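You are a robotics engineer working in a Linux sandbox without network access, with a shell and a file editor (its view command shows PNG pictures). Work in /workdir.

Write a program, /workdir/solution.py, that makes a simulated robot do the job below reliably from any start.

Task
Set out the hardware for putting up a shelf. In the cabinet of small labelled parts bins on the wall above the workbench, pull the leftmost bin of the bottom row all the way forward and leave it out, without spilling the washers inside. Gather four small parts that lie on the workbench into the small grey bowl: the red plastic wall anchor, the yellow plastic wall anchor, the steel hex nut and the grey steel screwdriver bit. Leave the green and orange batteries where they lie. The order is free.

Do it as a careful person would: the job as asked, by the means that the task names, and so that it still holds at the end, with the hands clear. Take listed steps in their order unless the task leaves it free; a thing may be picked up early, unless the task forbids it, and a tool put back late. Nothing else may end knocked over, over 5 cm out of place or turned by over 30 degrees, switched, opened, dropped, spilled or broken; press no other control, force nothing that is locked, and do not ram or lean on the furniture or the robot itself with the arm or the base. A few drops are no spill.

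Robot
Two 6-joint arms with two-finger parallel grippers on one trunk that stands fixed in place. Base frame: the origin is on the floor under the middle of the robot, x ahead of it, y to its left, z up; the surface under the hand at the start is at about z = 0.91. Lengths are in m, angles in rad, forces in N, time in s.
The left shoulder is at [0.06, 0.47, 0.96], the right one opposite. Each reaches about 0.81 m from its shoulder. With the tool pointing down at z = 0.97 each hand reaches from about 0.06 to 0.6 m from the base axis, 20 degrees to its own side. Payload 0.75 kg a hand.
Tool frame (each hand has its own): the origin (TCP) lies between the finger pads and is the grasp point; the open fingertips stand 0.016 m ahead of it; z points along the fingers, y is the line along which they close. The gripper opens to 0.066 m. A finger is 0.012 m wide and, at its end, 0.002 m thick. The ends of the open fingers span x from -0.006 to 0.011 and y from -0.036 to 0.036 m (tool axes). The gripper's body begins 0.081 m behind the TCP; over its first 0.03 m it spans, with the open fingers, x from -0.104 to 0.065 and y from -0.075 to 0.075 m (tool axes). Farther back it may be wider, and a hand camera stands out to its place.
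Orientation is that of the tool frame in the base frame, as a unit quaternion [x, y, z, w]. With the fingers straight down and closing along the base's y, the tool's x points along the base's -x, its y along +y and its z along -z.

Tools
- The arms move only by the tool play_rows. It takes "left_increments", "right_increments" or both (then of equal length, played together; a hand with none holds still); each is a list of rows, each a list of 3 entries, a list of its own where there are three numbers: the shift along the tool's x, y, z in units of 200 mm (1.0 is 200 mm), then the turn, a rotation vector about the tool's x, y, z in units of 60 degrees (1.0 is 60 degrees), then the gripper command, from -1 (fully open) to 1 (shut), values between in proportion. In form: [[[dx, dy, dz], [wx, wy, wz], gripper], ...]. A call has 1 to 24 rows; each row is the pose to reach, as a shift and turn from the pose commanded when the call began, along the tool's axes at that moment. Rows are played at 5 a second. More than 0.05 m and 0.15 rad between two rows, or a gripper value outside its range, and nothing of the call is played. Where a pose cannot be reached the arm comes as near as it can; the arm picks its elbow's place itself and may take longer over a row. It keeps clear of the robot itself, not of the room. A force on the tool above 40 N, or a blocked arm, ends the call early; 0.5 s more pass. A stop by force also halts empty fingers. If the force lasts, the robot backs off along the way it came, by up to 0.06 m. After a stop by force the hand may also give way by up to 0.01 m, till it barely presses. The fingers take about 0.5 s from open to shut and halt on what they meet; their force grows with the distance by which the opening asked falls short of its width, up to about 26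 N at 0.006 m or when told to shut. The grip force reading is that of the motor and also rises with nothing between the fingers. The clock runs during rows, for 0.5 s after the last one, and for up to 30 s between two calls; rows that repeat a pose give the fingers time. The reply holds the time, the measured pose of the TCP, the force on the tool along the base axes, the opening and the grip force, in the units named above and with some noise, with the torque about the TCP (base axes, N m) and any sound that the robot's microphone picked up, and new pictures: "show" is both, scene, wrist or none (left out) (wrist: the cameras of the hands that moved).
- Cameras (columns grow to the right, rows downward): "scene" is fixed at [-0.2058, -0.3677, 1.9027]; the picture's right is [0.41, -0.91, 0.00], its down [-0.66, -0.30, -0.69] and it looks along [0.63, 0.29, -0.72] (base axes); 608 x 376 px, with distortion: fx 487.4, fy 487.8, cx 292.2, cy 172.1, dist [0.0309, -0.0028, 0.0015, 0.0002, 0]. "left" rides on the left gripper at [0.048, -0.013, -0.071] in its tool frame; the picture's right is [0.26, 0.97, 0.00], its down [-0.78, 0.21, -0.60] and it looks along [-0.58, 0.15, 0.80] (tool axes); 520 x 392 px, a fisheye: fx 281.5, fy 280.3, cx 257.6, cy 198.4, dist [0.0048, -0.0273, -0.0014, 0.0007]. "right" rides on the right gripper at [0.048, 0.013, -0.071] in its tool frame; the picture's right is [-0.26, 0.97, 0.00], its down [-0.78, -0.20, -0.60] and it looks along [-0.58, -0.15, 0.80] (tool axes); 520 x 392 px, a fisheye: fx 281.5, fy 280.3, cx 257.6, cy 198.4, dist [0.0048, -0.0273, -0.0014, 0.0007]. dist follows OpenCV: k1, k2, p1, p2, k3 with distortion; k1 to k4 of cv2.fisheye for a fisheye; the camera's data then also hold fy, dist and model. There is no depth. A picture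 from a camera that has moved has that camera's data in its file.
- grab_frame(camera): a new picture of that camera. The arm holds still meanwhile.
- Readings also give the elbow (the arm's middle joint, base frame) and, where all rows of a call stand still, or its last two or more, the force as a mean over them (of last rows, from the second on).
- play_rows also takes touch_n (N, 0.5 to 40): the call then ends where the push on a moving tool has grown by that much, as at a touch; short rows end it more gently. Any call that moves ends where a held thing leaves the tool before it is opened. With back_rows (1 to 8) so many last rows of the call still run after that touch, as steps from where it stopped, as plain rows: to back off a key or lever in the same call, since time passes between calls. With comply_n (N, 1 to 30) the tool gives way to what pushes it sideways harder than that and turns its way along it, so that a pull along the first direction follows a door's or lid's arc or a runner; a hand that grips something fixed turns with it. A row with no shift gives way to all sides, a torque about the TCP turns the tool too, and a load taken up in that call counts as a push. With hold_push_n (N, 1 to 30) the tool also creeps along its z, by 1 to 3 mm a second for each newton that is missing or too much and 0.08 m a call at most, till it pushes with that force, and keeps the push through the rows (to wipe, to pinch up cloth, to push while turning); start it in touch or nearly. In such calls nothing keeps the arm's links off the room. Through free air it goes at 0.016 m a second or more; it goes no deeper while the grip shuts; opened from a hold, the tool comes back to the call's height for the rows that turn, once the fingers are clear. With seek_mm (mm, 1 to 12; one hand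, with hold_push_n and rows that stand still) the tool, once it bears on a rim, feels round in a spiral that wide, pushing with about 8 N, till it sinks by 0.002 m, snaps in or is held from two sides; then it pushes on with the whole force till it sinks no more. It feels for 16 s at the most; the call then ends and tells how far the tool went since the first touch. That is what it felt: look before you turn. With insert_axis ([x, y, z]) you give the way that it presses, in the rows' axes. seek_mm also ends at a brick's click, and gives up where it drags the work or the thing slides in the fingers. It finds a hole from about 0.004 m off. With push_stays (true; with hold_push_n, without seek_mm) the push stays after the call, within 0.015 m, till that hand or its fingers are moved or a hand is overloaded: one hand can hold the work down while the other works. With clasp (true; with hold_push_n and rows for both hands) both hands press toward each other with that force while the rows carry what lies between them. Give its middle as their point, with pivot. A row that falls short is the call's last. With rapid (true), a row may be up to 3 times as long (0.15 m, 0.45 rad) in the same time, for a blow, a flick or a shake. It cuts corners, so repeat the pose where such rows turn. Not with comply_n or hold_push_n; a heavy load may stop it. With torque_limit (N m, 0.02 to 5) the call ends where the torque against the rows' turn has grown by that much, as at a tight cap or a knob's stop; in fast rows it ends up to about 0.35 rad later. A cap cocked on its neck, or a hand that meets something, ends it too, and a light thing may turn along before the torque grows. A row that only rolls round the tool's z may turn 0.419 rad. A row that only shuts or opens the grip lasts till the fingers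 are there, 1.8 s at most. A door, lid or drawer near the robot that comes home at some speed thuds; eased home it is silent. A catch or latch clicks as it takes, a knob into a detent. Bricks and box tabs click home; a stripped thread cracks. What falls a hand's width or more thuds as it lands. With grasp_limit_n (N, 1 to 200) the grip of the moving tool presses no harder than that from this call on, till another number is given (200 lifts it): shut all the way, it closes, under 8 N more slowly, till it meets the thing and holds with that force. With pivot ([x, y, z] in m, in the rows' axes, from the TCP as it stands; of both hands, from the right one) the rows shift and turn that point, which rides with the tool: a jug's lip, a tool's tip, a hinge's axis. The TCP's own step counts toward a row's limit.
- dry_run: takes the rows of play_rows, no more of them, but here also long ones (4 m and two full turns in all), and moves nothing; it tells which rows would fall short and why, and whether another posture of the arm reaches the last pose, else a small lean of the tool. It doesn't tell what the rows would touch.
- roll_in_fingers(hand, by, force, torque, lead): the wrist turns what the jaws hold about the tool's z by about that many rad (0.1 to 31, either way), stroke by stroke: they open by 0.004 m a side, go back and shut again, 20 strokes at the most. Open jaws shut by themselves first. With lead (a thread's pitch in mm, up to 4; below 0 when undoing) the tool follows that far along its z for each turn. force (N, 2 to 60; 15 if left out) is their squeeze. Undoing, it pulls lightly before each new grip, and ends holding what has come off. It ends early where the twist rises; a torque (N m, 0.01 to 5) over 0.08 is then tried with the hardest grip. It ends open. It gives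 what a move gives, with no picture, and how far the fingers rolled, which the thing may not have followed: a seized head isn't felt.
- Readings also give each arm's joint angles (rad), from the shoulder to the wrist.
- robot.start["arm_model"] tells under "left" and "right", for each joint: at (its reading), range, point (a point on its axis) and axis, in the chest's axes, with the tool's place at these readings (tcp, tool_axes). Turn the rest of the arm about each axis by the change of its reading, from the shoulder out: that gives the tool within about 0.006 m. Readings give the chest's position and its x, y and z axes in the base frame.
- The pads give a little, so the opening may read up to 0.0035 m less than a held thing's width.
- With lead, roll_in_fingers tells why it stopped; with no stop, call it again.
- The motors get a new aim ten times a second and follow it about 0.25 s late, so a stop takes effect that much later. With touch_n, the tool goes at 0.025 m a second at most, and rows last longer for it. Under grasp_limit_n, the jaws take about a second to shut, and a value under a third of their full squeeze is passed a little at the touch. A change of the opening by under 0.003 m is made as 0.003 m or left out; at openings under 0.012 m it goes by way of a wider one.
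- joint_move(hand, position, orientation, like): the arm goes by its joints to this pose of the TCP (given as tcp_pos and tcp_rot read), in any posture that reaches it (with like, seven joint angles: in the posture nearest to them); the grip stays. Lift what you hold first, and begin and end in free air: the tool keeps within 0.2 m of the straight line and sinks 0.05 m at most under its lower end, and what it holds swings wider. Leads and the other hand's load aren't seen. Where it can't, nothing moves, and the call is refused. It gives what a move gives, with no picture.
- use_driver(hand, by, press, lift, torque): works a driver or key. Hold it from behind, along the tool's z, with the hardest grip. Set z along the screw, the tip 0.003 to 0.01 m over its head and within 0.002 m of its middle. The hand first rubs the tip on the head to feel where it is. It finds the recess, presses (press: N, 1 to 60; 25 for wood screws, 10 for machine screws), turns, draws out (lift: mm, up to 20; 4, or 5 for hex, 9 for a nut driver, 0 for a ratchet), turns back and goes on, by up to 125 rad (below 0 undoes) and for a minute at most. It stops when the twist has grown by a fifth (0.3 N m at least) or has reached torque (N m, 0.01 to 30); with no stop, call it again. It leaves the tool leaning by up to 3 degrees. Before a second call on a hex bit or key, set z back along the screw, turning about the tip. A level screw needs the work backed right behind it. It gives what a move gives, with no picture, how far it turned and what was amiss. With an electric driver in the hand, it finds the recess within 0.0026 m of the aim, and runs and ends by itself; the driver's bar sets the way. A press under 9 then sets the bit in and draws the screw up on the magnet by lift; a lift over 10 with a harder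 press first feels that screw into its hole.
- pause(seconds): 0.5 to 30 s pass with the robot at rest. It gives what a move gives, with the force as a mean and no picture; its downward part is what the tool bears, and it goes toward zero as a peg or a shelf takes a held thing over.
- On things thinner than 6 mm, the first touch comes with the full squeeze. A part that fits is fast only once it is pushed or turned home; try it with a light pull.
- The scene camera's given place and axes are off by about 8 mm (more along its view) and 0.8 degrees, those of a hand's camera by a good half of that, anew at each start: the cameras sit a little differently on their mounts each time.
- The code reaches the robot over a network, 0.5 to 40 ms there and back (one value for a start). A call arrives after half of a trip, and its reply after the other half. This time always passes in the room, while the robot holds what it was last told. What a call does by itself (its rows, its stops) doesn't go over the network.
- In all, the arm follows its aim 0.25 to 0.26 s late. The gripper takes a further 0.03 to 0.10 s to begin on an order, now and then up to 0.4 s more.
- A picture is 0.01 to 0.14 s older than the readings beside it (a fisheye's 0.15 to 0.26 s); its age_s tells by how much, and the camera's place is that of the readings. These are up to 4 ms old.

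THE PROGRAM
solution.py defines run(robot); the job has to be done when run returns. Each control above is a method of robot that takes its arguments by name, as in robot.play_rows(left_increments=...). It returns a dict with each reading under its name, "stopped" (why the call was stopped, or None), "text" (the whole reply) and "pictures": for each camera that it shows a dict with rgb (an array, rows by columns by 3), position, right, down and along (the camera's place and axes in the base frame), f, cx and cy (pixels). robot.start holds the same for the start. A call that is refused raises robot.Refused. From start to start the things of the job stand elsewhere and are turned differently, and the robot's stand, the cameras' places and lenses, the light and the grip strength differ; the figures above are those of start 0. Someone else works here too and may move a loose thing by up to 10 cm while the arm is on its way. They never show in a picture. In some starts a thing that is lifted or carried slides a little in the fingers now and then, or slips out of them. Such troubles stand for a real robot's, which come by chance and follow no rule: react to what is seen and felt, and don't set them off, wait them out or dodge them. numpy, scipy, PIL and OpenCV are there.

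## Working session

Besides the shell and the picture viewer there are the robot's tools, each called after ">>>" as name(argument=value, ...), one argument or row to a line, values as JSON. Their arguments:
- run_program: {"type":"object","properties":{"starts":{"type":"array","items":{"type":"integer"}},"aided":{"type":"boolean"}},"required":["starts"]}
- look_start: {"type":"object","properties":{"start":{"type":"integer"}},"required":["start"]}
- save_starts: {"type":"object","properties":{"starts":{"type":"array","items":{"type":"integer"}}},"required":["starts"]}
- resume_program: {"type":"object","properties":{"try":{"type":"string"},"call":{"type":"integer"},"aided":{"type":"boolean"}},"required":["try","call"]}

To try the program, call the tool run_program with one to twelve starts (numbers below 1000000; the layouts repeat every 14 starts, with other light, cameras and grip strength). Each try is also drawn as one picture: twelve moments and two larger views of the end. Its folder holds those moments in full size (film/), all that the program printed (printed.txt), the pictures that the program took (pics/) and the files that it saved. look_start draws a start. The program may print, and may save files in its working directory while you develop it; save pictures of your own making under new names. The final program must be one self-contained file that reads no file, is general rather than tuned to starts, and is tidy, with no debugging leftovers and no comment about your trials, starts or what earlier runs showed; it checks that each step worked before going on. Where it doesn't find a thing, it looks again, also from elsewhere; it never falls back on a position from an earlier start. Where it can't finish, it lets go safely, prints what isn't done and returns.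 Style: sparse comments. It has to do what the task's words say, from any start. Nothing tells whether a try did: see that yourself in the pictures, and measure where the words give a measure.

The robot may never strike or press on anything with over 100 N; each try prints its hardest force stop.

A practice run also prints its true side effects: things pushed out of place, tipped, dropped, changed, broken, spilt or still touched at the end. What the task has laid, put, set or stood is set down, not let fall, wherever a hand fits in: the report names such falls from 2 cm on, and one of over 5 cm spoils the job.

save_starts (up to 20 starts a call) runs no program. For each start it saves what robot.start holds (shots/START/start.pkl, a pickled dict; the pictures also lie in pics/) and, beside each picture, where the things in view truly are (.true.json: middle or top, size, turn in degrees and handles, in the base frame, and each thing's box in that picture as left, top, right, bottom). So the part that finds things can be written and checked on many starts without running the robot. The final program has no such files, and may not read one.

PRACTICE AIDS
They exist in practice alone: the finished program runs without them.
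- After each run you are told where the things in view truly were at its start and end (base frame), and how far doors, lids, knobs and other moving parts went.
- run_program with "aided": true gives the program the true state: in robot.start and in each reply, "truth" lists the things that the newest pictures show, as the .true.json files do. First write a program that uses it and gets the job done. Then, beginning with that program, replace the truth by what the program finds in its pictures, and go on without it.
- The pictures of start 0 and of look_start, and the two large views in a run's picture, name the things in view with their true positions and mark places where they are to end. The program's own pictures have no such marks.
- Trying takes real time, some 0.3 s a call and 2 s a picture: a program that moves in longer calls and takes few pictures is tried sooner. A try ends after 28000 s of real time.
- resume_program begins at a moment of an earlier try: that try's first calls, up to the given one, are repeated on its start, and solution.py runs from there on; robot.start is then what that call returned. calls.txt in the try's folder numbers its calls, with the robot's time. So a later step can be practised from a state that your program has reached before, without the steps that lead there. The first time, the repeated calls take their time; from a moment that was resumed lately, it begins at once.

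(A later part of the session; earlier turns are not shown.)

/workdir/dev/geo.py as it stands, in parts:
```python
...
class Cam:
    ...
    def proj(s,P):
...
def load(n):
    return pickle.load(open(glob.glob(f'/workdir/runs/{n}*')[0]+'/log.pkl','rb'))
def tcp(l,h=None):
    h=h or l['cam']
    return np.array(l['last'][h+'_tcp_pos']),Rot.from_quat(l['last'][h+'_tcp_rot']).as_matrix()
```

```bash
cd /workdir; cat > t2.py <<'E'
import sys; sys.path.insert(0,'dev')
from geo import *
ims=[]
for s in (3,9,17):
    L=load(f'005_start{s}')
    if s==3: print([(i,l['tag']) for i,l in enumerate(L)])
    def f(tag,k=0): return [l for l in L if l['tag']==tag][k]
    for l in (f('survey',1),f('low driver bit'),f('touch driver bit'),f('low wall anchor',1)):
        ims.append(cv2.resize(l['pic']['rgb'][:,:,::-1],None,fx=.9,fy=.9,interpolation=cv2.INTER_AREA))
cv2.imwrite('v/a.png',np.vstack([np.hstack(ims[k:k+4]) for k in (0,4,8)]))
E
python3 t2.py
```

```text
[(0, 'start'), (1, 'start'), (2, 'start'), (3, 'survey'), (4, 'survey'), (5, 'survey'), (6, 'survey'), (7, 'hover hex nut'), (8, 'low hex nut'), (9, 'touch hex nut'), (10, 'bowl'), (11, 'out'), (12, 'hover driver bit'), (13, 'low driver bit'), (14, 'touch driver bit'), (15, 'bowl'), (16, 'out'), (17, 'hover wall anchor'), (18, 'low wall anchor'), (19, 'touch wall anchor'), (20, 'bowl'), (21, 'out'), (22, 'hover wall anchor'), (23, 'low wall anchor'), (24, 'touch wall anchor'), (25, 'bowl'), (26, 'out'), (27, 'end'), (28, 'cab far'), (29, 'cab mid'), (30, 'cab near'), (31, 'cab at'), (32, 'cab out')]
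```

View /workdir/v/a.png

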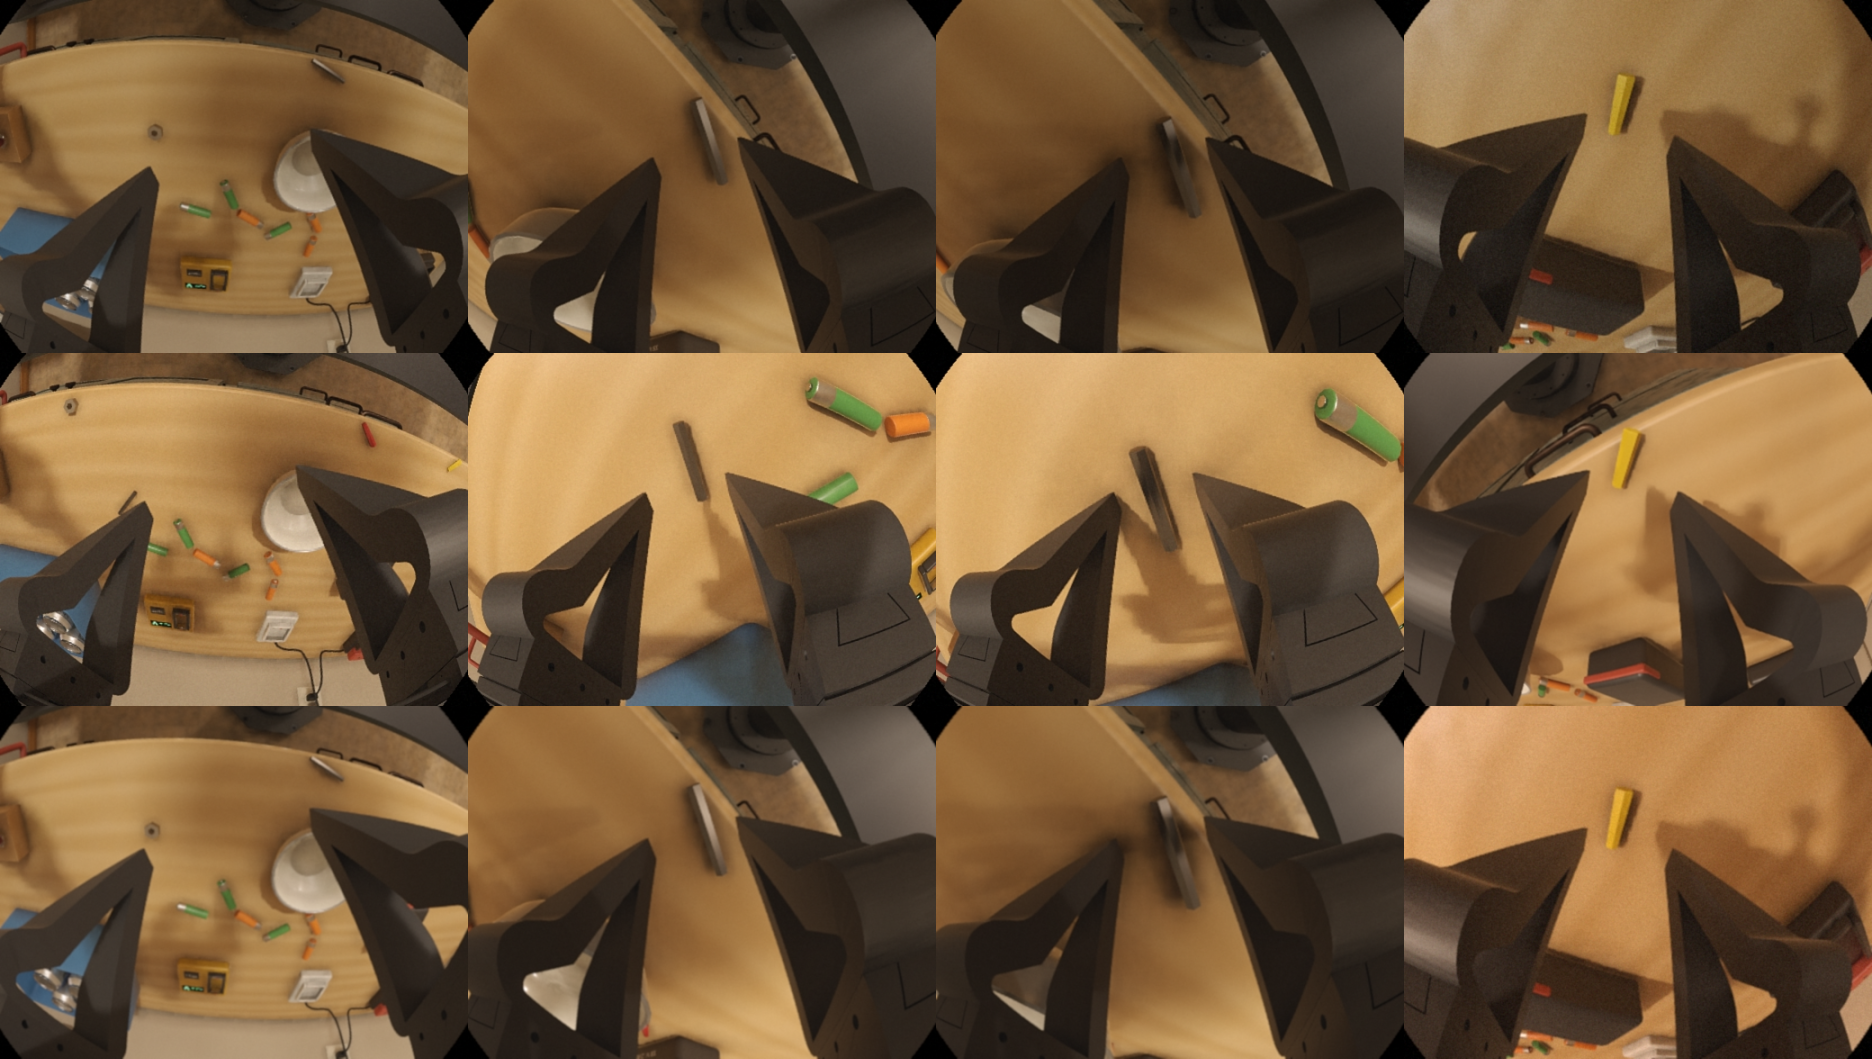

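```bash
cd /workdir; cat > t3.py <<'E'
import sys; sys.path.insert(0,'dev')
from geo import *
L=load('003')
ims=[]
for i in (9,12):
    im=L[i]['pic']['rgb'][100:,:,::-1].astype(float)
    im=(255*(im/255)**0.55).astype('uint8')
    im=cv2.resize(im,None,fx=2.6,fy=2.6,interpolation=cv2.INTER_CUBIC)
    for x in range(0,520,20): cv2.line(im,(int(x*2.6),0),(int(x*2.6),10),(0,0,255)); cv2.putText(im,str(x),(int(x*2.6),22),0,0.35,(0,0,255))
    for y in range(100,392,20): cv2.line(im,(0,int((y-100)*2.6)),(10,int((y-100)*2.6)),(0,0,255)); cv2.putText(im,str(y),(12,int((y-100)*2.6)+4),0,0.35,(0,0,255))
    ims.append(im); print(L[i]['last']['right_opening'])
cv2.imwrite('v/a.png',np.vstack(ims))
E
python3 t3.py
```

```text
0.066
0.0053
```

View /workdir/v/a.png

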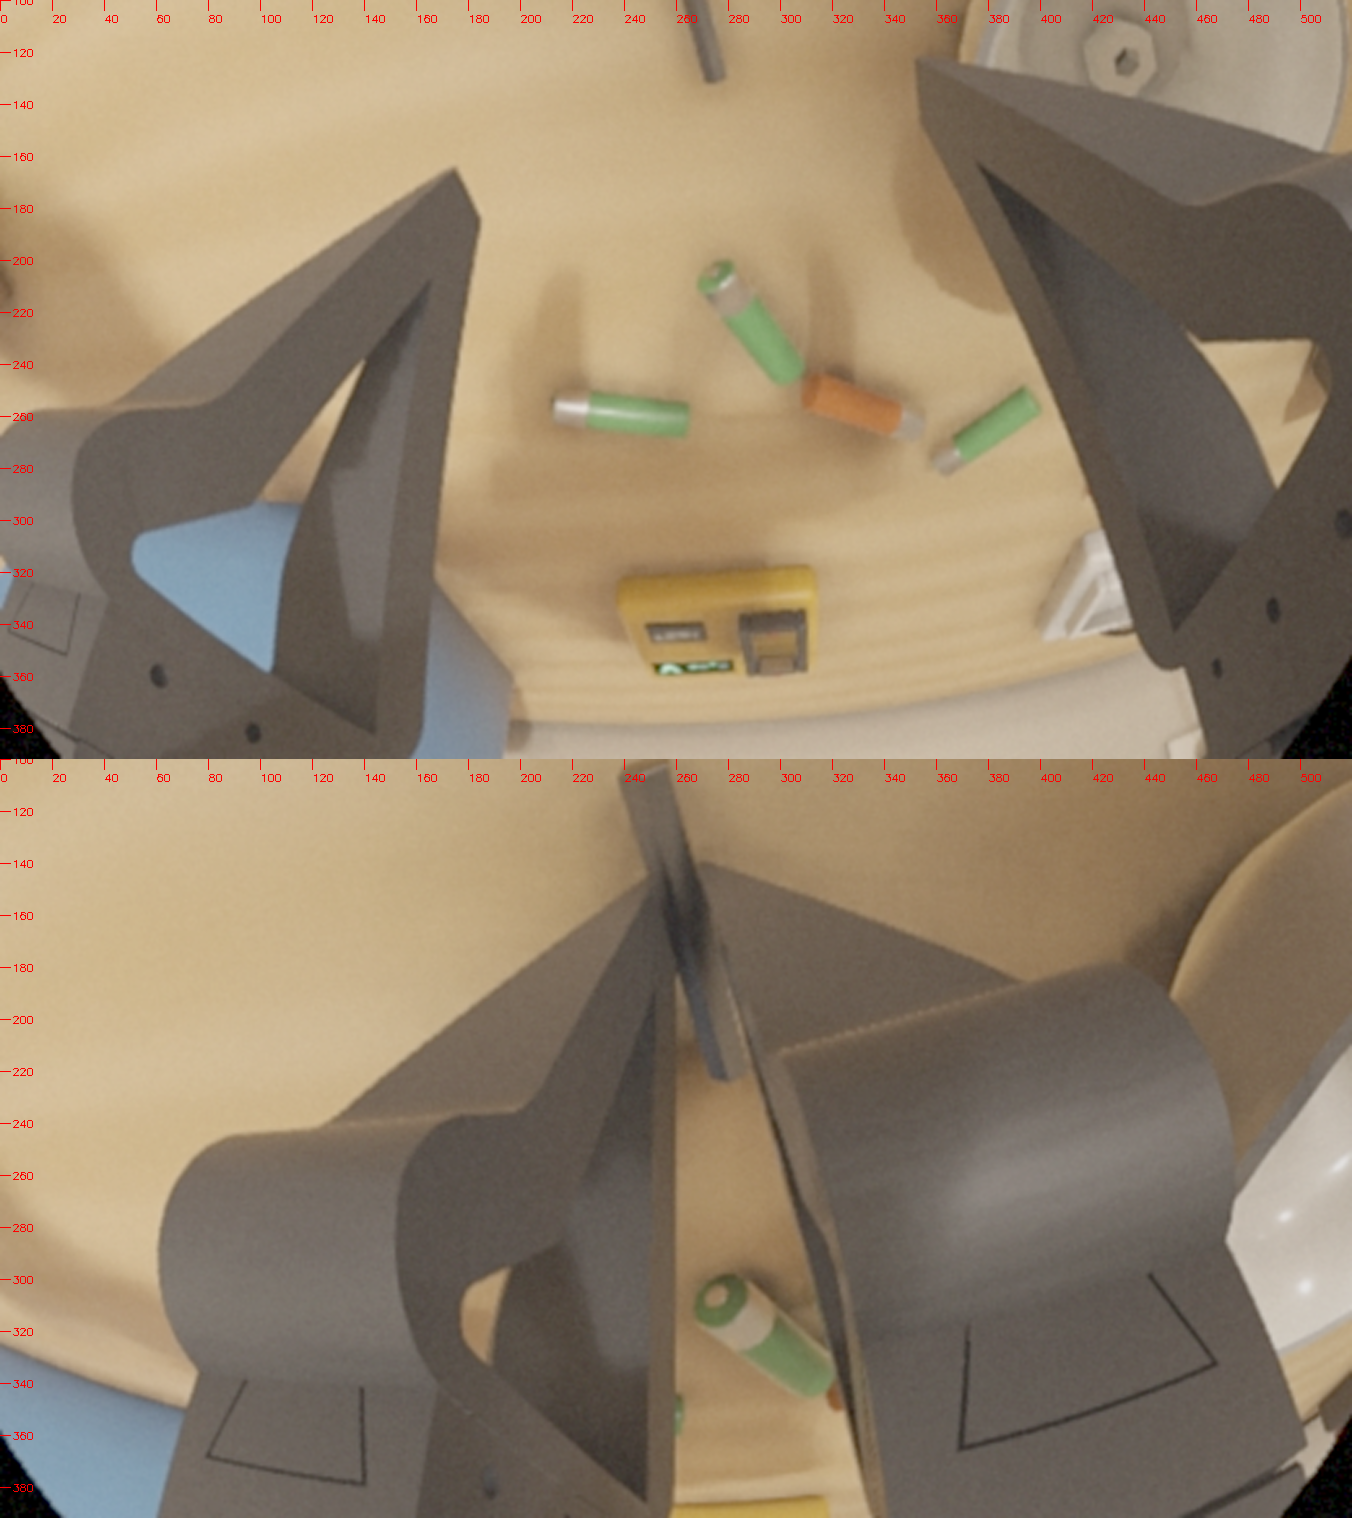

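```bash
cd /workdir; cat > t4.py <<'E'
import sys; sys.path.insert(0,'dev')
from geo import *
from scipy.optimize import least_squares
L=load('003')
l=L[9]; c=Cam(l['pic']); p,R=tcp(l); c.o=R.T@(c.o-p); c.R=R.T@c.R
print(c.o,c.R.T)
l=L[25]; c2=Cam(l['pic']); p,R=tcp(l); print(R.T@(c2.o-p),(R.T@c2.R).T)
W0,W1=0.066,0.0053
obs={'A':[(W0,-1,175,164),(W0,1,352.5,122)],'B':[(W0,-1,185,184),(W0,1,353.5,146)],
'C':[(W0,-1,81,255),(W0,1,460,179),(W1,-1,200,235),(W1,1,299,213)],'D':[(W0,-1,166,207),(W0,1,375,161),(W1,-1,251,191)],
'E':[(W0,-1,145,382),(W0,1,451,343),(W1,-1,249,386)],'F':[(W0,-1,61,360),(W0,1,517,301),(W1,-1,188,377)],
'G':[(W0,-1,42,255),(W1,-1,126,241),(W1,1,396,186)],'H':[(W1,-1,75,335),(W1,1,471,285)],'I':[(W0,-1,42,330),(W1,-1,168,342),(W1,1,326,325)],
'S':[(W1,-1,90,245),(W1,1,425,178)],'T':[(W1,-1,60,292),(W1,1,470,232)],'U':[(W0,-1,30,328),(W1,-1,139,342),(W1,1,372,318)],'V':[(W0,-1,4,343),(W1,-1,80,369),(W1,1,468,333)]}
N=list(obs); o0=c.o.copy(); R0=c.R.copy()
def res(x):
    c.o=o0+x[:3]; c.R=Rot.from_rotvec(x[3:6]).as_matrix()@R0
    r=[]
    for k,n in enumerate(N):
        q=x[6+3*k:9+3*k]
        for w,s,u,v in obs[n]: r+=list(c.proj(np.array([[q[0],s*(w/2+q[1]),q[2]]]))[0]-(u,v))
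    return np.r_[r,x[3:6]/0.005,(x[8]-0.016)/0.0002,(x[6]+x[9])/0.0005,(x[11]-0.016)/0.001]
x=np.r_[np.zeros(6),np.tile([0,0,-0.02],len(N))]
s=least_squares(res,x); print(s.x[:6],np.abs(s.fun).max())
for k,n in enumerate(N): print(n,s.x[6+3*k:9+3*k]*1000)
E
python3 t4.py
```

```text
[ 0.0481  0.0134 -0.0709] [[-0.2566  0.9665 -0.0005]
 [-0.7762 -0.2064 -0.5958]
 [-0.5759 -0.1525  0.8032]]
[ 0.0483 -0.0123 -0.0709] [[ 0.2567  0.9665  0.0001]
 [-0.7753  0.206  -0.597 ]
 [-0.577   0.1532  0.8022]]
[-0.0033 -0.0035 -0.0016  0.0032  0.     -0.001 ] 3.1825740455233813
A [ 4.6619 -0.2607 16.0046]
B [-4.6619 -0.6993 15.8845]
C [ 14.5205   6.2295 -37.2269]
D [-3.4559  2.5122  0.6446]
E [-22.6916   7.425  -53.7409]
F [  7.1395   8.0268 -60.5989]
G [ 14.5644  23.8283 -35.3261]
H [ 14.8725  26.3622 -57.9038]
I [ 14.7703   7.3824 -57.8504]
S [ 20.133   25.9816 -41.6795]
T [ 20.9295  26.1764 -53.9506]
U [ 14.2646  12.7622 -57.8312]
V [ 13.7234  23.8329 -63.5328]
```

```bash
cd /workdir; cat > t5.py <<'E'
import sys; sys.path.insert(0,'dev')
from geo import *
from scipy.optimize import least_squares, minimize
from scipy.ndimage import map_coordinates
L=load('003')
l=L[9]; c=Cam(l['pic']); p,R=tcp(l); c.o=R.T@(c.o-p)+[-0.0033,-0.0035,-0.0016]; c.R=Rot.from_rotvec([.0032,0,-.001]).as_matrix()@R.T@c.R
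W0,W1=0.066,0.0053
ob=[(W0,-1,162,385),(W0,1,440,350),(W1,-1,259,388),(W1,1,340,390),(W0,-1,172,280),(W0,1,405,260)]
def res(x):
    r=[]
    for t,(w,s,u,v) in zip(x[2:],ob):
        q=np.array([-0.0047,-0.0005,0.016])*(1-t)+t*np.array([x[0],x[1],-0.05])
        r+=list(c.proj(np.array([[q[0],s*(w/2+q[1]),q[2]]]))[0]-(u,v))
    return r
s=least_squares(res,[-0.025,0.005]+[1]*6); print(s.x,np.abs(s.fun).max())
J=[s.x[0],s.x[1],-0.05]
A=[0.0047,0,0.016];B=[-0.0047,-0.0005,0.016];G=[0.0146,0.0238,-0.0353]
def calib(ls,h):
    l=ls[0]; c=Cam(l['pic']); p,R=tcp(l,h); o0=R.T@(c.o-p); R0=R.T@c.R
    g=np.max([np.log(l['pic']['rgb'][...,0].astype('f4')+10) for l in ls],0)
    P=[];D=[]
    for s in (-1,1):
        m=lambda q:np.array([q[0],s*(0.033+q[1]),q[2]])
        for a,b,t0,t1,n in ((G,A,.25,.97,25),(A,B,.15,.85,10),(B,J,.03,.8,25)):
            t=np.linspace(t0,t1,n)[:,None]; P.append(m(a)*(1-t)+m(b)*t); D.append(np.tile(s*(m(b)-m(a)),(n,1)))
    P=np.vstack(P);D=np.vstack(D)
    c.o,c.R=o0,R0
    d=c.proj(P+D*0.01)-c.proj(P); n=np.c_[-d[:,1],d[:,0]]; n/=np.linalg.norm(n,axis=1)[:,None]
    x=np.zeros(3)
    for sg in (8,3,1):
        b=cv2.GaussianBlur(g,(0,0),sg)
        def cost(x):
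            c.o=o0+x/1000; uv=c.proj(P)
            f=lambda q:map_coordinates(b,q.T[::-1],order=1,mode='nearest')
            return -np.mean(f(uv+n*sg)-f(uv-n*sg))
        r=minimize(cost,x,method='Nelder-Mead',options=dict(initial_simplex=x+np.vstack([np.zeros(3),np.eye(3)])*sg*.4,xatol=.02,fatol=1e-4)); x=r.x
    c.o=o0+x/1000
    im=np.max([l['pic']['rgb'] for l in ls],0)[:,:,::-1].copy()
    for u in c.proj(P): cv2.circle(im,(int(round(u[0]*16)),int(round(u[1]*16))),12,(0,255,0),-1,cv2.LINE_AA,4)
    return x,-r.fun,im
ims=[];X=[]
for s in (1,3,6,9,13,17):
    L=load(f'005_start{s}/'[:-1]) if s!=1 else pickle.load(open('runs/005_start1/log.pkl','rb'))
    for h in ('right','left'):
        ls=[l for l in L if l['cam']==h and l['tag'] in('start','survey')]
        x,q,im=calib(ls,h); X.append(x); print(s,h,x.round(1),round(q,2),[calib([l],h)[0].round(1).tolist() for l in ls]); ims.append(im[80:])
print(np.mean(X,0),np.std(X,0))
cv2.imwrite('v/a.png',np.vstack([np.hstack(ims[k:k+3]) for k in (0,3)]))
E
sed -i "s#glob.glob(f'/workdir/runs/{n}\*')\[0\]#sorted(glob.glob(f'/workdir/runs/{n}*'))[0]#" dev/geo.py; python3 t5.py
```

```text
[-0.033   0.0079  1.0157  1.0227  1.023   1.073   0.5205  0.6136] 3.373250733798841
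1 right [-10.5   2.9  -1. ] 0.45 [[-10.5, 2.9, -0.7], [-10.7, 2.7, -1.2], [-10.3, 2.9, -1.0]]
1 left [-7.1 -1.   5.8] 0.48 [[-7.1, -1.0, 5.8], [-6.9, -1.3, 5.7], [-7.2, -1.5, 5.8]]
3 right [1.8 1.4 2.8] 0.51 [[1.8, 1.3, 2.8], [1.9, 1.1, 2.1], [2.5, 1.3, 2.1]]
3 left [-5.4  4.2  1.9] 0.49 [[-5.3, 4.1, 1.6], [-5.6, 4.0, 1.9], [-5.9, 4.0, 1.7]]
6 right [ 0.   1.2 -0.4] 0.51 [[0.1, 1.1, -0.4], [0.0, 1.4, 0.0], [0.2, 1.6, -0.0]]
6 left [-8.7 -0.1  5.4] 0.48 [[-8.7, -0.1, 5.3], [-8.7, -0.3, 5.6], [-9.0, -0.8, 5.7]]
9 right [-2.7  6.6 -6.5] 0.43 [[-2.8, 6.5, -5.7], [-2.3, 6.4, -6.6], [-2.6, 6.5, -6.8]]
9 left [-6.1  3.3  2.4] 0.39 [[-6.1, 3.4, 2.3], [-6.3, 3.5, 2.8], [-5.5, 3.3, 2.2]]
13 right [-1.5  1.2 -4.7] 0.39 [[-1.4, 1.1, -5.1], [-1.5, 1.2, -4.2], [-3.4, -1.4, 2.0]]
13 left [-5.8  1.9  6. ] 0.4 [[-5.7, 2.0, 5.8], [-5.9, 1.9, 5.5], [-6.2, 1.8, 5.8]]
17 right [-8.9  1.2  1.1] 0.41 [[-9.0, 1.2, 1.2], [-8.7, 1.5, 0.7], [-9.2, 1.2, 0.4]]
17 left [-3.4  4.   0.8] 0.46 [[-3.3, 4.0, 0.7], [-3.2, 4.5, 1.1], [-3.2, 4.4, 0.8]]
[-4.8554  2.2185  1.1363] [3.6202 1.9959 3.733 ]
```

View /workdir/v/a.png

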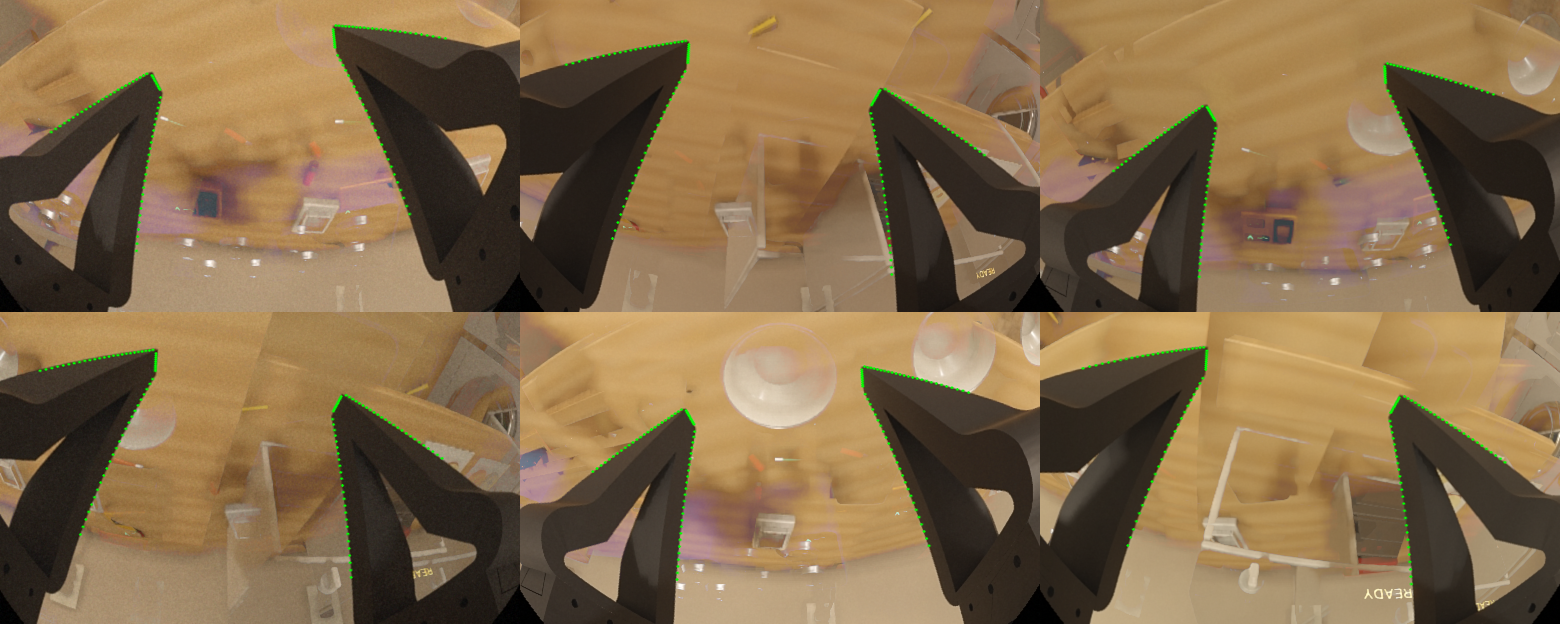

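```bash
cd /workdir && ls . dev runs && cat dev/geo.py && cat dev/lib1.py
```

```text
.:
dev
mont.py
pics
runs
shots
showlog.py
solution.py
start0
summ.py
t1.py
t2.py
t3.py
t4.py
t5.py
v

dev:
e1.py
e2.py
e3.py
e4.py
geo.py
lib0.py
lib1.py

runs:
002_start0
003_start0
004_start21
005_start1
005_start13
005_start17
005_start3
005_start6
005_start9
import numpy as np, cv2, pickle, glob
from scipy.spatial.transform import Rotation as Rot
np.set_printoptions(precision=4, suppress=True, linewidth=200)
class Cam:
    def __init__(s, p):
        s.rgb=p['rgb']; s.o=np.array(p['position'],float)
        R=np.array([p['right'],p['down'],p['along']],float).T
        u,_,v=np.linalg.svd(R); s.R=u@v
        s.f=np.array([p['f'],p.get('fy',p['f'])]); s.c=np.array([p['cx'],p['cy']]); s.k=np.array(p.get('dist',[0]*5),float); s.fish=p.get('model')=='fisheye'
    def proj(s,P):
        q=(np.asarray(P)-s.o)@s.R
        if s.fish:
            r=np.hypot(q[...,0],q[...,1])+1e-12; t=np.arctan2(r,q[...,2]); t2=t*t
            d=t*(1+t2*(s.k[0]+t2*(s.k[1]+t2*(s.k[2]+t2*s.k[3]))))
            xy=q[...,:2]*(d/r)[...,None]; xy[t>1.2]=99
        else:
            x,y=q[...,0]/q[...,2],q[...,1]/q[...,2]; r2=x*x+y*y; k=s.k
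            g=1+r2*(k[0]+r2*(k[1]+r2*k[4]))
            xy=np.stack([x*g+2*k[2]*x*y+k[3]*(r2+2*x*x),y*g+k[2]*(r2+2*y*y)+2*k[3]*x*y],-1); xy[(r2>1.5)|(q[...,2]<0)]=99
        return xy*s.f+s.c
    def ray(s,uv):
        uv=np.asarray(uv,float); K=np.array([[s.f[0],0,s.c[0]],[0,s.f[1],s.c[1]],[0,0,1]])
        n=(cv2.fisheye.undistortPoints if s.fish else cv2.undistortPoints)(uv.reshape(-1,1,2),K,s.k).reshape(uv.shape)
        d=np.concatenate([n,np.ones_like(n[...,:1])],-1)@s.R.T
        return d/np.linalg.norm(d,axis=-1,keepdims=True)
    def hit(s,uv,z):
        d=s.ray(uv); return s.o+d*((z-s.o[2])/d[...,2:])
    def ortho(s,x0,x1,y0,y1,res,z,img=None):
        X,Y=np.meshgrid(np.arange(x1,x0,-res),np.arange(y1,y0,-res),indexing='ij')
        uv=s.proj(np.stack([X,Y,np.full_like(X,z)],-1)).astype(np.float32)
        return cv2.remap(s.rgb if img is None else img,uv[...,0],uv[...,1],cv2.INTER_LINEAR)
def load(n):
    return pickle.load(open(sorted(glob.glob(f'/workdir/runs/{n}*'))[0]+'/log.pkl','rb'))
def tcp(l,h=None):
    h=h or l['cam']
    return np.array(l['last'][h+'_tcp_pos']),Rot.from_quat(l['last'][h+'_tcp_rot']).as_matrix()
import pickle
import numpy as np
import cv2
from scipy.spatial.transform import Rotation as Rot
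np.set_printoptions(precision=4, suppress=True, linewidth=200)

SH = {'left': np.array([0.06, 0.47, 0.96]), 'right': np.array([0.06, -0.47, 0.96])}
DOWN = np.diag([-1.0, 1.0, -1.0])
def Rz(a): return Rot.from_rotvec([0, 0, a]).as_matrix()
def Ry(a): return Rot.from_rotvec([0, a, 0]).as_matrix()
def wrap(a, p=2*np.pi): return (a + p/2) % p - p/2
def ori(az, tilt, yaw=None):
    yaw = az if yaw is None else yaw
    return Rz(az) @ Ry(-tilt) @ Rz(yaw - az) @ DOWN
def azim(h, p): return np.arctan2(p[1]-SH[h][1], p[0]-SH[h][0])
def reach(h, p, R): return np.linalg.norm(p - 0.2*R[:,2] - SH[h])

class Bot:
    def __init__(s, robot):
        s.r = robot
        s.last = robot.start
        s.grip = {h: -1.0 for h in SH}
        s.log = []
        s.cmd = {h: s.pose(h) for h in SH}
        for c, p in robot.start['pictures'].items():
            s.log.append(dict(tag='start', cam=c, pic=p, truth=robot.start.get('truth'), last={k: v for k, v in s.last.items() if k != 'pictures'}))
    def pose(s, h):
        return np.array(s.last[h + '_tcp_pos']), Rot.from_quat(s.last[h + '_tcp_rot']).as_matrix()
    def rep(s, h, tag=''):
        p, R = s.pose(h); c, C = s.cmd[h]
        print(tag, 't=%.1f' % s.last['time_s'], p, 'e', ((p - c) * 1000).round(1), np.degrees(Rot.from_matrix(R @ C.T).as_rotvec()).round(1),
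              'F', s.last[h + '_contact_force'], 'op', s.last[h + '_opening'], s.last[h + '_grip_force'], (s.last['stopped'] or '')[:110])
    def move(s, h, p=None, R=None, width=None, step=0.04, rstep=0.13, hold=0, **kw):
        p0, R0 = s.cmd[h]
        p = p0 if p is None else np.array(p, float)
        R = R0 if R is None else R
        if width is not None: s.grip[h] = float(1 - 2 * width / 0.066)
        d = R0.T @ (p - p0)
        rv = Rot.from_matrix(R0.T @ R).as_rotvec()
        n = min(24 - hold, max(1, int(np.ceil(max(np.linalg.norm(d) / step, np.linalg.norm(rv) / rstep)))))
        rows = [[(d * min(k, n) / n / 0.2).tolist(), (rv * min(k, n) / n / (np.pi / 3)).tolist(), s.grip[h]] for k in range(1, n + 1 + hold)]
        s.last = s.r.play_rows(**{h + '_increments': rows}, **kw)
        s.cmd[h] = (p, R)
        st = s.last['stopped'] or ''
        if "row's line" in st:
            u = (p - p0) / np.linalg.norm(p - p0)
            s.cmd[h] = (p0 + u * ((s.pose(h)[0] - p0) @ u), R)
        elif st or 'out of reach' in s.last['text']:
            print('RESYNC', st, [l for l in s.last['text'].split('\n') if 'reach' in l])
            s.cmd[h] = s.pose(h)
        return s.last
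    def snap(s, cam, tag=''):
        r = s.r.grab_frame(camera=cam)
        s.log.append(dict(tag=tag, cam=cam, pic=r['pictures'][cam], truth=r.get('truth'), last={k: v for k, v in s.last.items() if k != 'pictures'}))
        return r
    def save(s):
        pickle.dump(s.log, open('log.pkl', 'wb'))
```

```bash
cd /workdir && cat dev/e4.py && cat t5.py && cat showlog.py mont.py
```

```text
def run(robot):
    b = Bot(robot)
    try:
        job(b, robot)
    finally:
        b.save()

def job(b, robot):
    T = {}
    def note(r):
        for t in r['truth']:
            n = t['name']
            if n == 'wall anchor':
                old = [k for k in T if k.startswith(n) and np.linalg.norm(np.subtract(T[k]['centre'], t['centre'])) < 0.03]
                n = old[0] if old else n + str(sum(k.startswith(n) for k in T))
            T[n] = t
    note(robot.start)
    home = {h: b.pose(h) for h in SH}
    for h, sg in (('right', -1), ('left', 1)):
        for y, az in ((0.29, 0), (0.13, 0.4)):
            b.move(h, [0.29, sg * y, 1.14], ori(-sg * az, 0), hold=1); note(b.snap(h, 'survey'))
        b.move(h, *home[h])
    parts = [t for n, t in T.items() if n in ('wall anchor0', 'wall anchor1', 'hex nut', 'driver bit')]
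    hd = np.array(T['grommets drawer']['handles'][0])
    def cur(t, r):
        c = [u for u in r['truth'] if u['name'] == t['name']]
        return min(c, key=lambda u: np.linalg.norm(np.subtract(u['centre'], t['centre']))) if c else t
    bw = T['small bowl']
    for h, sg in (('right', -1), ('left', 1)):
        for t in parts:
            if (t['name'] != 'wall anchor') != (h == 'right'): continue
            c = np.array(t['centre']); az = azim(h, c)
            print('==', t['name'], c)
            b.move(h, [c[0], c[1], 1.05], ori(az, 0), width=0.066, hold=1); t = cur(t, b.snap(h, 'hover ' + t['name']))
            for k in range(2):
                c = np.array(t['centre']); az = azim(h, c)
                yaw = az + wrap(np.radians(t['yaw'] + 90) - az, np.pi)
                if t['name'] == 'hex nut': yaw = wrap(np.radians(t['yaw']), np.pi / 3)
                R = ori(az, 0, yaw)
                b.move(h, [c[0], c[1], 1.02], R, width=0.034)
                b.move(h, [c[0], c[1], 0.96], R, step=0.015, hold=1); b.rep(h, 'low'); t = cur(t, b.snap(h, 'low ' + t['name']))
                if np.linalg.norm(c - t['centre']) < 0.004: break
                print('MOVED', t['centre'])
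            e = b.pose(h)[0] - b.cmd[h][0]
            c = c - e
            b.move(h, [c[0], c[1], 0.942], R, step=0.006)
            b.move(h, [c[0], c[1], 0.912], R, step=0.002, touch_n=4); b.rep(h, 'touch'); b.snap(h, 'touch ' + t['name'])
            b.move(h, width=0, hold=2); b.rep(h, 'shut')
            b.move(h, [c[0], c[1], 1.025], R, step=0.02); b.rep(h, 'lift')
            for k in range(2):
                bowl = np.array(bw['centre'])
                az = azim(h, bowl)
                q = np.array([bowl[0], bowl[1], 0.945])
                tilt = next(a for a in np.radians(np.arange(0, 60, 2)) if reach(h, q + [0, 0, 0.08], ori(az, a)) < 0.59)
                R = ori(az, tilt)
                b.move(h, q + [0, 0, 0.08], R, step=0.03, hold=1); b.rep(h, 'bowl %.0f' % np.degrees(tilt)); bw = cur(bw, b.snap(h, 'bowl'))
                if np.linalg.norm(bowl - bw['centre']) < 0.004: break
                print('MOVED bowl', bw['centre'])
            b.move(h, q + [0, 0, 0.02], R, step=0.012)
            b.move(h, q - [0, 0, 0.004], R, step=0.004, touch_n=4); b.rep(h, 'in')
            b.move(h, width=b.last[h + '_opening'] + 0.012, hold=2); b.rep(h, 'open')
            b.move(h, q + [0, 0, 0.1], R, step=0.02, hold=1); b.snap(h, 'out')
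        b.move(h, *home[h], width=0.066)
    b.snap('scene', 'end')
    h = 'right'
    R = ori(0, np.radians(60))
    b.move(h, [0.5, -0.47, 1.2], R, hold=1); b.snap(h, 'cab far')
    b.move(h, hd + [-0.1, 0, 0.03], R, hold=1); b.rep(h); b.snap(h, 'cab mid')
    e = b.pose(h)[0] - b.cmd[h][0]
    b.move(h, hd + [-0.045, 0, 0.005] - e, R, hold=1, step=0.01); b.rep(h); b.snap(h, 'cab near')
    b.move(h, hd + [-0.035, 0, 0.005] - e, R, step=0.005, width=0.05)
    e = b.pose(h)[0] - b.cmd[h][0]
    b.move(h, hd + [-0.009, 0, 0.005] - e, R, step=0.004, hold=1); b.rep(h, 'at'); b.snap(h, 'cab at')
    b.move(h, width=0, hold=2); b.rep(h, 'shut')
    x0 = b.pose(h)[0][0]
    p, R = b.cmd[h]
    az = azim(h, p)
    Q = Rz(az) @ Ry(-0.03) @ Rz(-az)
    p, R = SH[h] + Q @ (p - SH[h]), Q @ R
    b.move(h, p - [0.01, 0, 0], R, step=0.003); b.rep(h, 'pull')
    for k in range(8):
        r = b.move(h, b.cmd[h][0] - [0.035, 0, 0], step=0.0015, touch_n=8); b.rep(h, 'pull %.4f' % (x0 - b.pose(h)[0][0]))
        if r['stopped'] and x0 - b.pose(h)[0][0] > 0.08: break
    for k in range(4):
        b.move(h, b.cmd[h][0] - [0.002, 0, 0]); b.rep(h, 'probe %.4f' % (x0 - b.pose(h)[0][0]))
    b.move(h, b.cmd[h][0] + [0.002, 0, 0]); b.rep(h, 'ease')
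    b.move(h, width=0.05, hold=2); b.rep(h, 'open')
    b.move(h, b.cmd[h][0] + [-0.07, 0, 0.02], step=0.01, width=0.066, hold=1); b.snap(h, 'cab out')
    b.move(h, *home[h], width=0.066)
import sys; sys.path.insert(0,'dev')
from geo import *
from scipy.optimize import least_squares, minimize
from scipy.ndimage import map_coordinates
L=load('003')
l=L[9]; c=Cam(l['pic']); p,R=tcp(l); c.o=R.T@(c.o-p)+[-0.0033,-0.0035,-0.0016]; c.R=Rot.from_rotvec([.0032,0,-.001]).as_matrix()@R.T@c.R
W0,W1=0.066,0.0053
ob=[(W0,-1,162,385),(W0,1,440,350),(W1,-1,259,388),(W1,1,340,390),(W0,-1,172,280),(W0,1,405,260)]
def res(x):
    r=[]
    for t,(w,s,u,v) in zip(x[2:],ob):
        q=np.array([-0.0047,-0.0005,0.016])*(1-t)+t*np.array([x[0],x[1],-0.05])
        r+=list(c.proj(np.array([[q[0],s*(w/2+q[1]),q[2]]]))[0]-(u,v))
    return r
s=least_squares(res,[-0.025,0.005]+[1]*6); print(s.x,np.abs(s.fun).max())
J=[s.x[0],s.x[1],-0.05]
A=[0.0047,0,0.016];B=[-0.0047,-0.0005,0.016];G=[0.0146,0.0238,-0.0353]
def calib(ls,h):
    l=ls[0]; c=Cam(l['pic']); p,R=tcp(l,h); o0=R.T@(c.o-p); R0=R.T@c.R
    g=np.max([np.log(l['pic']['rgb'][...,0].astype('f4')+10) for l in ls],0)
    P=[];D=[]
    for s in (-1,1):
        m=lambda q:np.array([q[0],s*(0.033+q[1]),q[2]])
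        for a,b,t0,t1,n in ((G,A,.25,.97,25),(A,B,.15,.85,10),(B,J,.03,.8,25)):
            t=np.linspace(t0,t1,n)[:,None]; P.append(m(a)*(1-t)+m(b)*t); D.append(np.tile(s*(m(b)-m(a)),(n,1)))
    P=np.vstack(P);D=np.vstack(D)
    c.o,c.R=o0,R0
    d=c.proj(P+D*0.01)-c.proj(P); n=np.c_[-d[:,1],d[:,0]]; n/=np.linalg.norm(n,axis=1)[:,None]
    x=np.zeros(3)
    for sg in (8,3,1):
        b=cv2.GaussianBlur(g,(0,0),sg)
        def cost(x):
            c.o=o0+x/1000; uv=c.proj(P)
            f=lambda q:map_coordinates(b,q.T[::-1],order=1,mode='nearest')
            return -np.mean(f(uv+n*sg)-f(uv-n*sg))
        r=minimize(cost,x,method='Nelder-Mead',options=dict(initial_simplex=x+np.vstack([np.zeros(3),np.eye(3)])*sg*.4,xatol=.02,fatol=1e-4)); x=r.x
    c.o=o0+x/1000
    im=np.max([l['pic']['rgb'] for l in ls],0)[:,:,::-1].copy()
    for u in c.proj(P): cv2.circle(im,(int(round(u[0]*16)),int(round(u[1]*16))),12,(0,255,0),-1,cv2.LINE_AA,4)
    return x,-r.fun,im
ims=[];X=[]
for s in (1,3,6,9,13,17):
    L=load(f'005_start{s}/'[:-1]) if s!=1 else pickle.load(open('runs/005_start1/log.pkl','rb'))
    for h in ('right','left'):
        ls=[l for l in L if l['cam']==h and l['tag'] in('start','survey')]
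        x,q,im=calib(ls,h); X.append(x); print(s,h,x.round(1),round(q,2),[calib([l],h)[0].round(1).tolist() for l in ls]); ims.append(im[80:])
print(np.mean(X,0),np.std(X,0))
cv2.imwrite('v/a.png',np.vstack([np.hstack(ims[k:k+3]) for k in (0,3)]))
import pickle,sys,cv2,numpy as np,glob
run=glob.glob(f'runs/{sys.argv[1]}*')[0]
L=pickle.load(open(run+'/log.pkl','rb'))
if len(sys.argv)==2:
    print([(i,l['tag']) for i,l in enumerate(L)]); sys.exit()
cols,sc=int(sys.argv[2]),float(sys.argv[3])
ims=[]
for i in map(int,sys.argv[4:]):
    im=cv2.resize(L[i]['pic']['rgb'][:,:,::-1].copy(),None,fx=sc,fy=sc,interpolation=cv2.INTER_CUBIC if sc>1 else cv2.INTER_AREA)
    cv2.putText(im,f"{i} {L[i]['tag']}",(40,16),0,0.5,(0,255,255),1); ims.append(im)
H=max(i.shape[0] for i in ims);W=max(i.shape[1] for i in ims)
M=np.zeros((H*((len(ims)+cols-1)//cols),W*cols,3),np.uint8)
for k,i in enumerate(ims): M[k//cols*H:k//cols*H+i.shape[0],k%cols*W:k%cols*W+i.shape[1]]=i
cv2.imwrite('v/a.png',M)
import cv2,sys,numpy as np
out,cols,sc=sys.argv[1],int(sys.argv[2]),float(sys.argv[3])
ims=[]
for f in sys.argv[4:]:
    im=cv2.imread(f); im=cv2.resize(im,None,fx=sc,fy=sc,interpolation=cv2.INTER_CUBIC if sc>1 else cv2.INTER_AREA)
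    cv2.putText(im,'/'.join(f.split('/')[-3::2]).replace('.png',''),(40,16),0,0.5,(0,255,255),1); ims.append(im)
H=max(i.shape[0] for i in ims);W=max(i.shape[1] for i in ims)
M=np.zeros((H*((len(ims)+cols-1)//cols),W*cols,3),np.uint8)
for k,i in enumerate(ims): M[k//cols*H:k//cols*H+i.shape[0],k%cols*W:k%cols*W+i.shape[1]]=i
cv2.imwrite(out,M)
```

```bash
cd /workdir && python3 showlog.py 005_start3 && python3 showlog.py 005_start3 4 0.8 0 1 2 3 4 5 6 7 8 9 10 11 12 13 14 15
```

```text
[(0, 'start'), (1, 'start'), (2, 'start'), (3, 'survey'), (4, 'survey'), (5, 'survey'), (6, 'survey'), (7, 'hover hex nut'), (8, 'low hex nut'), (9, 'touch hex nut'), (10, 'bowl'), (11, 'out'), (12, 'hover driver bit'), (13, 'low driver bit'), (14, 'touch driver bit'), (15, 'bowl'), (16, 'out'), (17, 'hover wall anchor'), (18, 'low wall anchor'), (19, 'touch wall anchor'), (20, 'bowl'), (21, 'out'), (22, 'hover wall anchor'), (23, 'low wall anchor'), (24, 'touch wall anchor'), (25, 'bowl'), (26, 'out'), (27, 'end'), (28, 'cab far'), (29, 'cab mid'), (30, 'cab near'), (31, 'cab at'), (32, 'cab out')]
```

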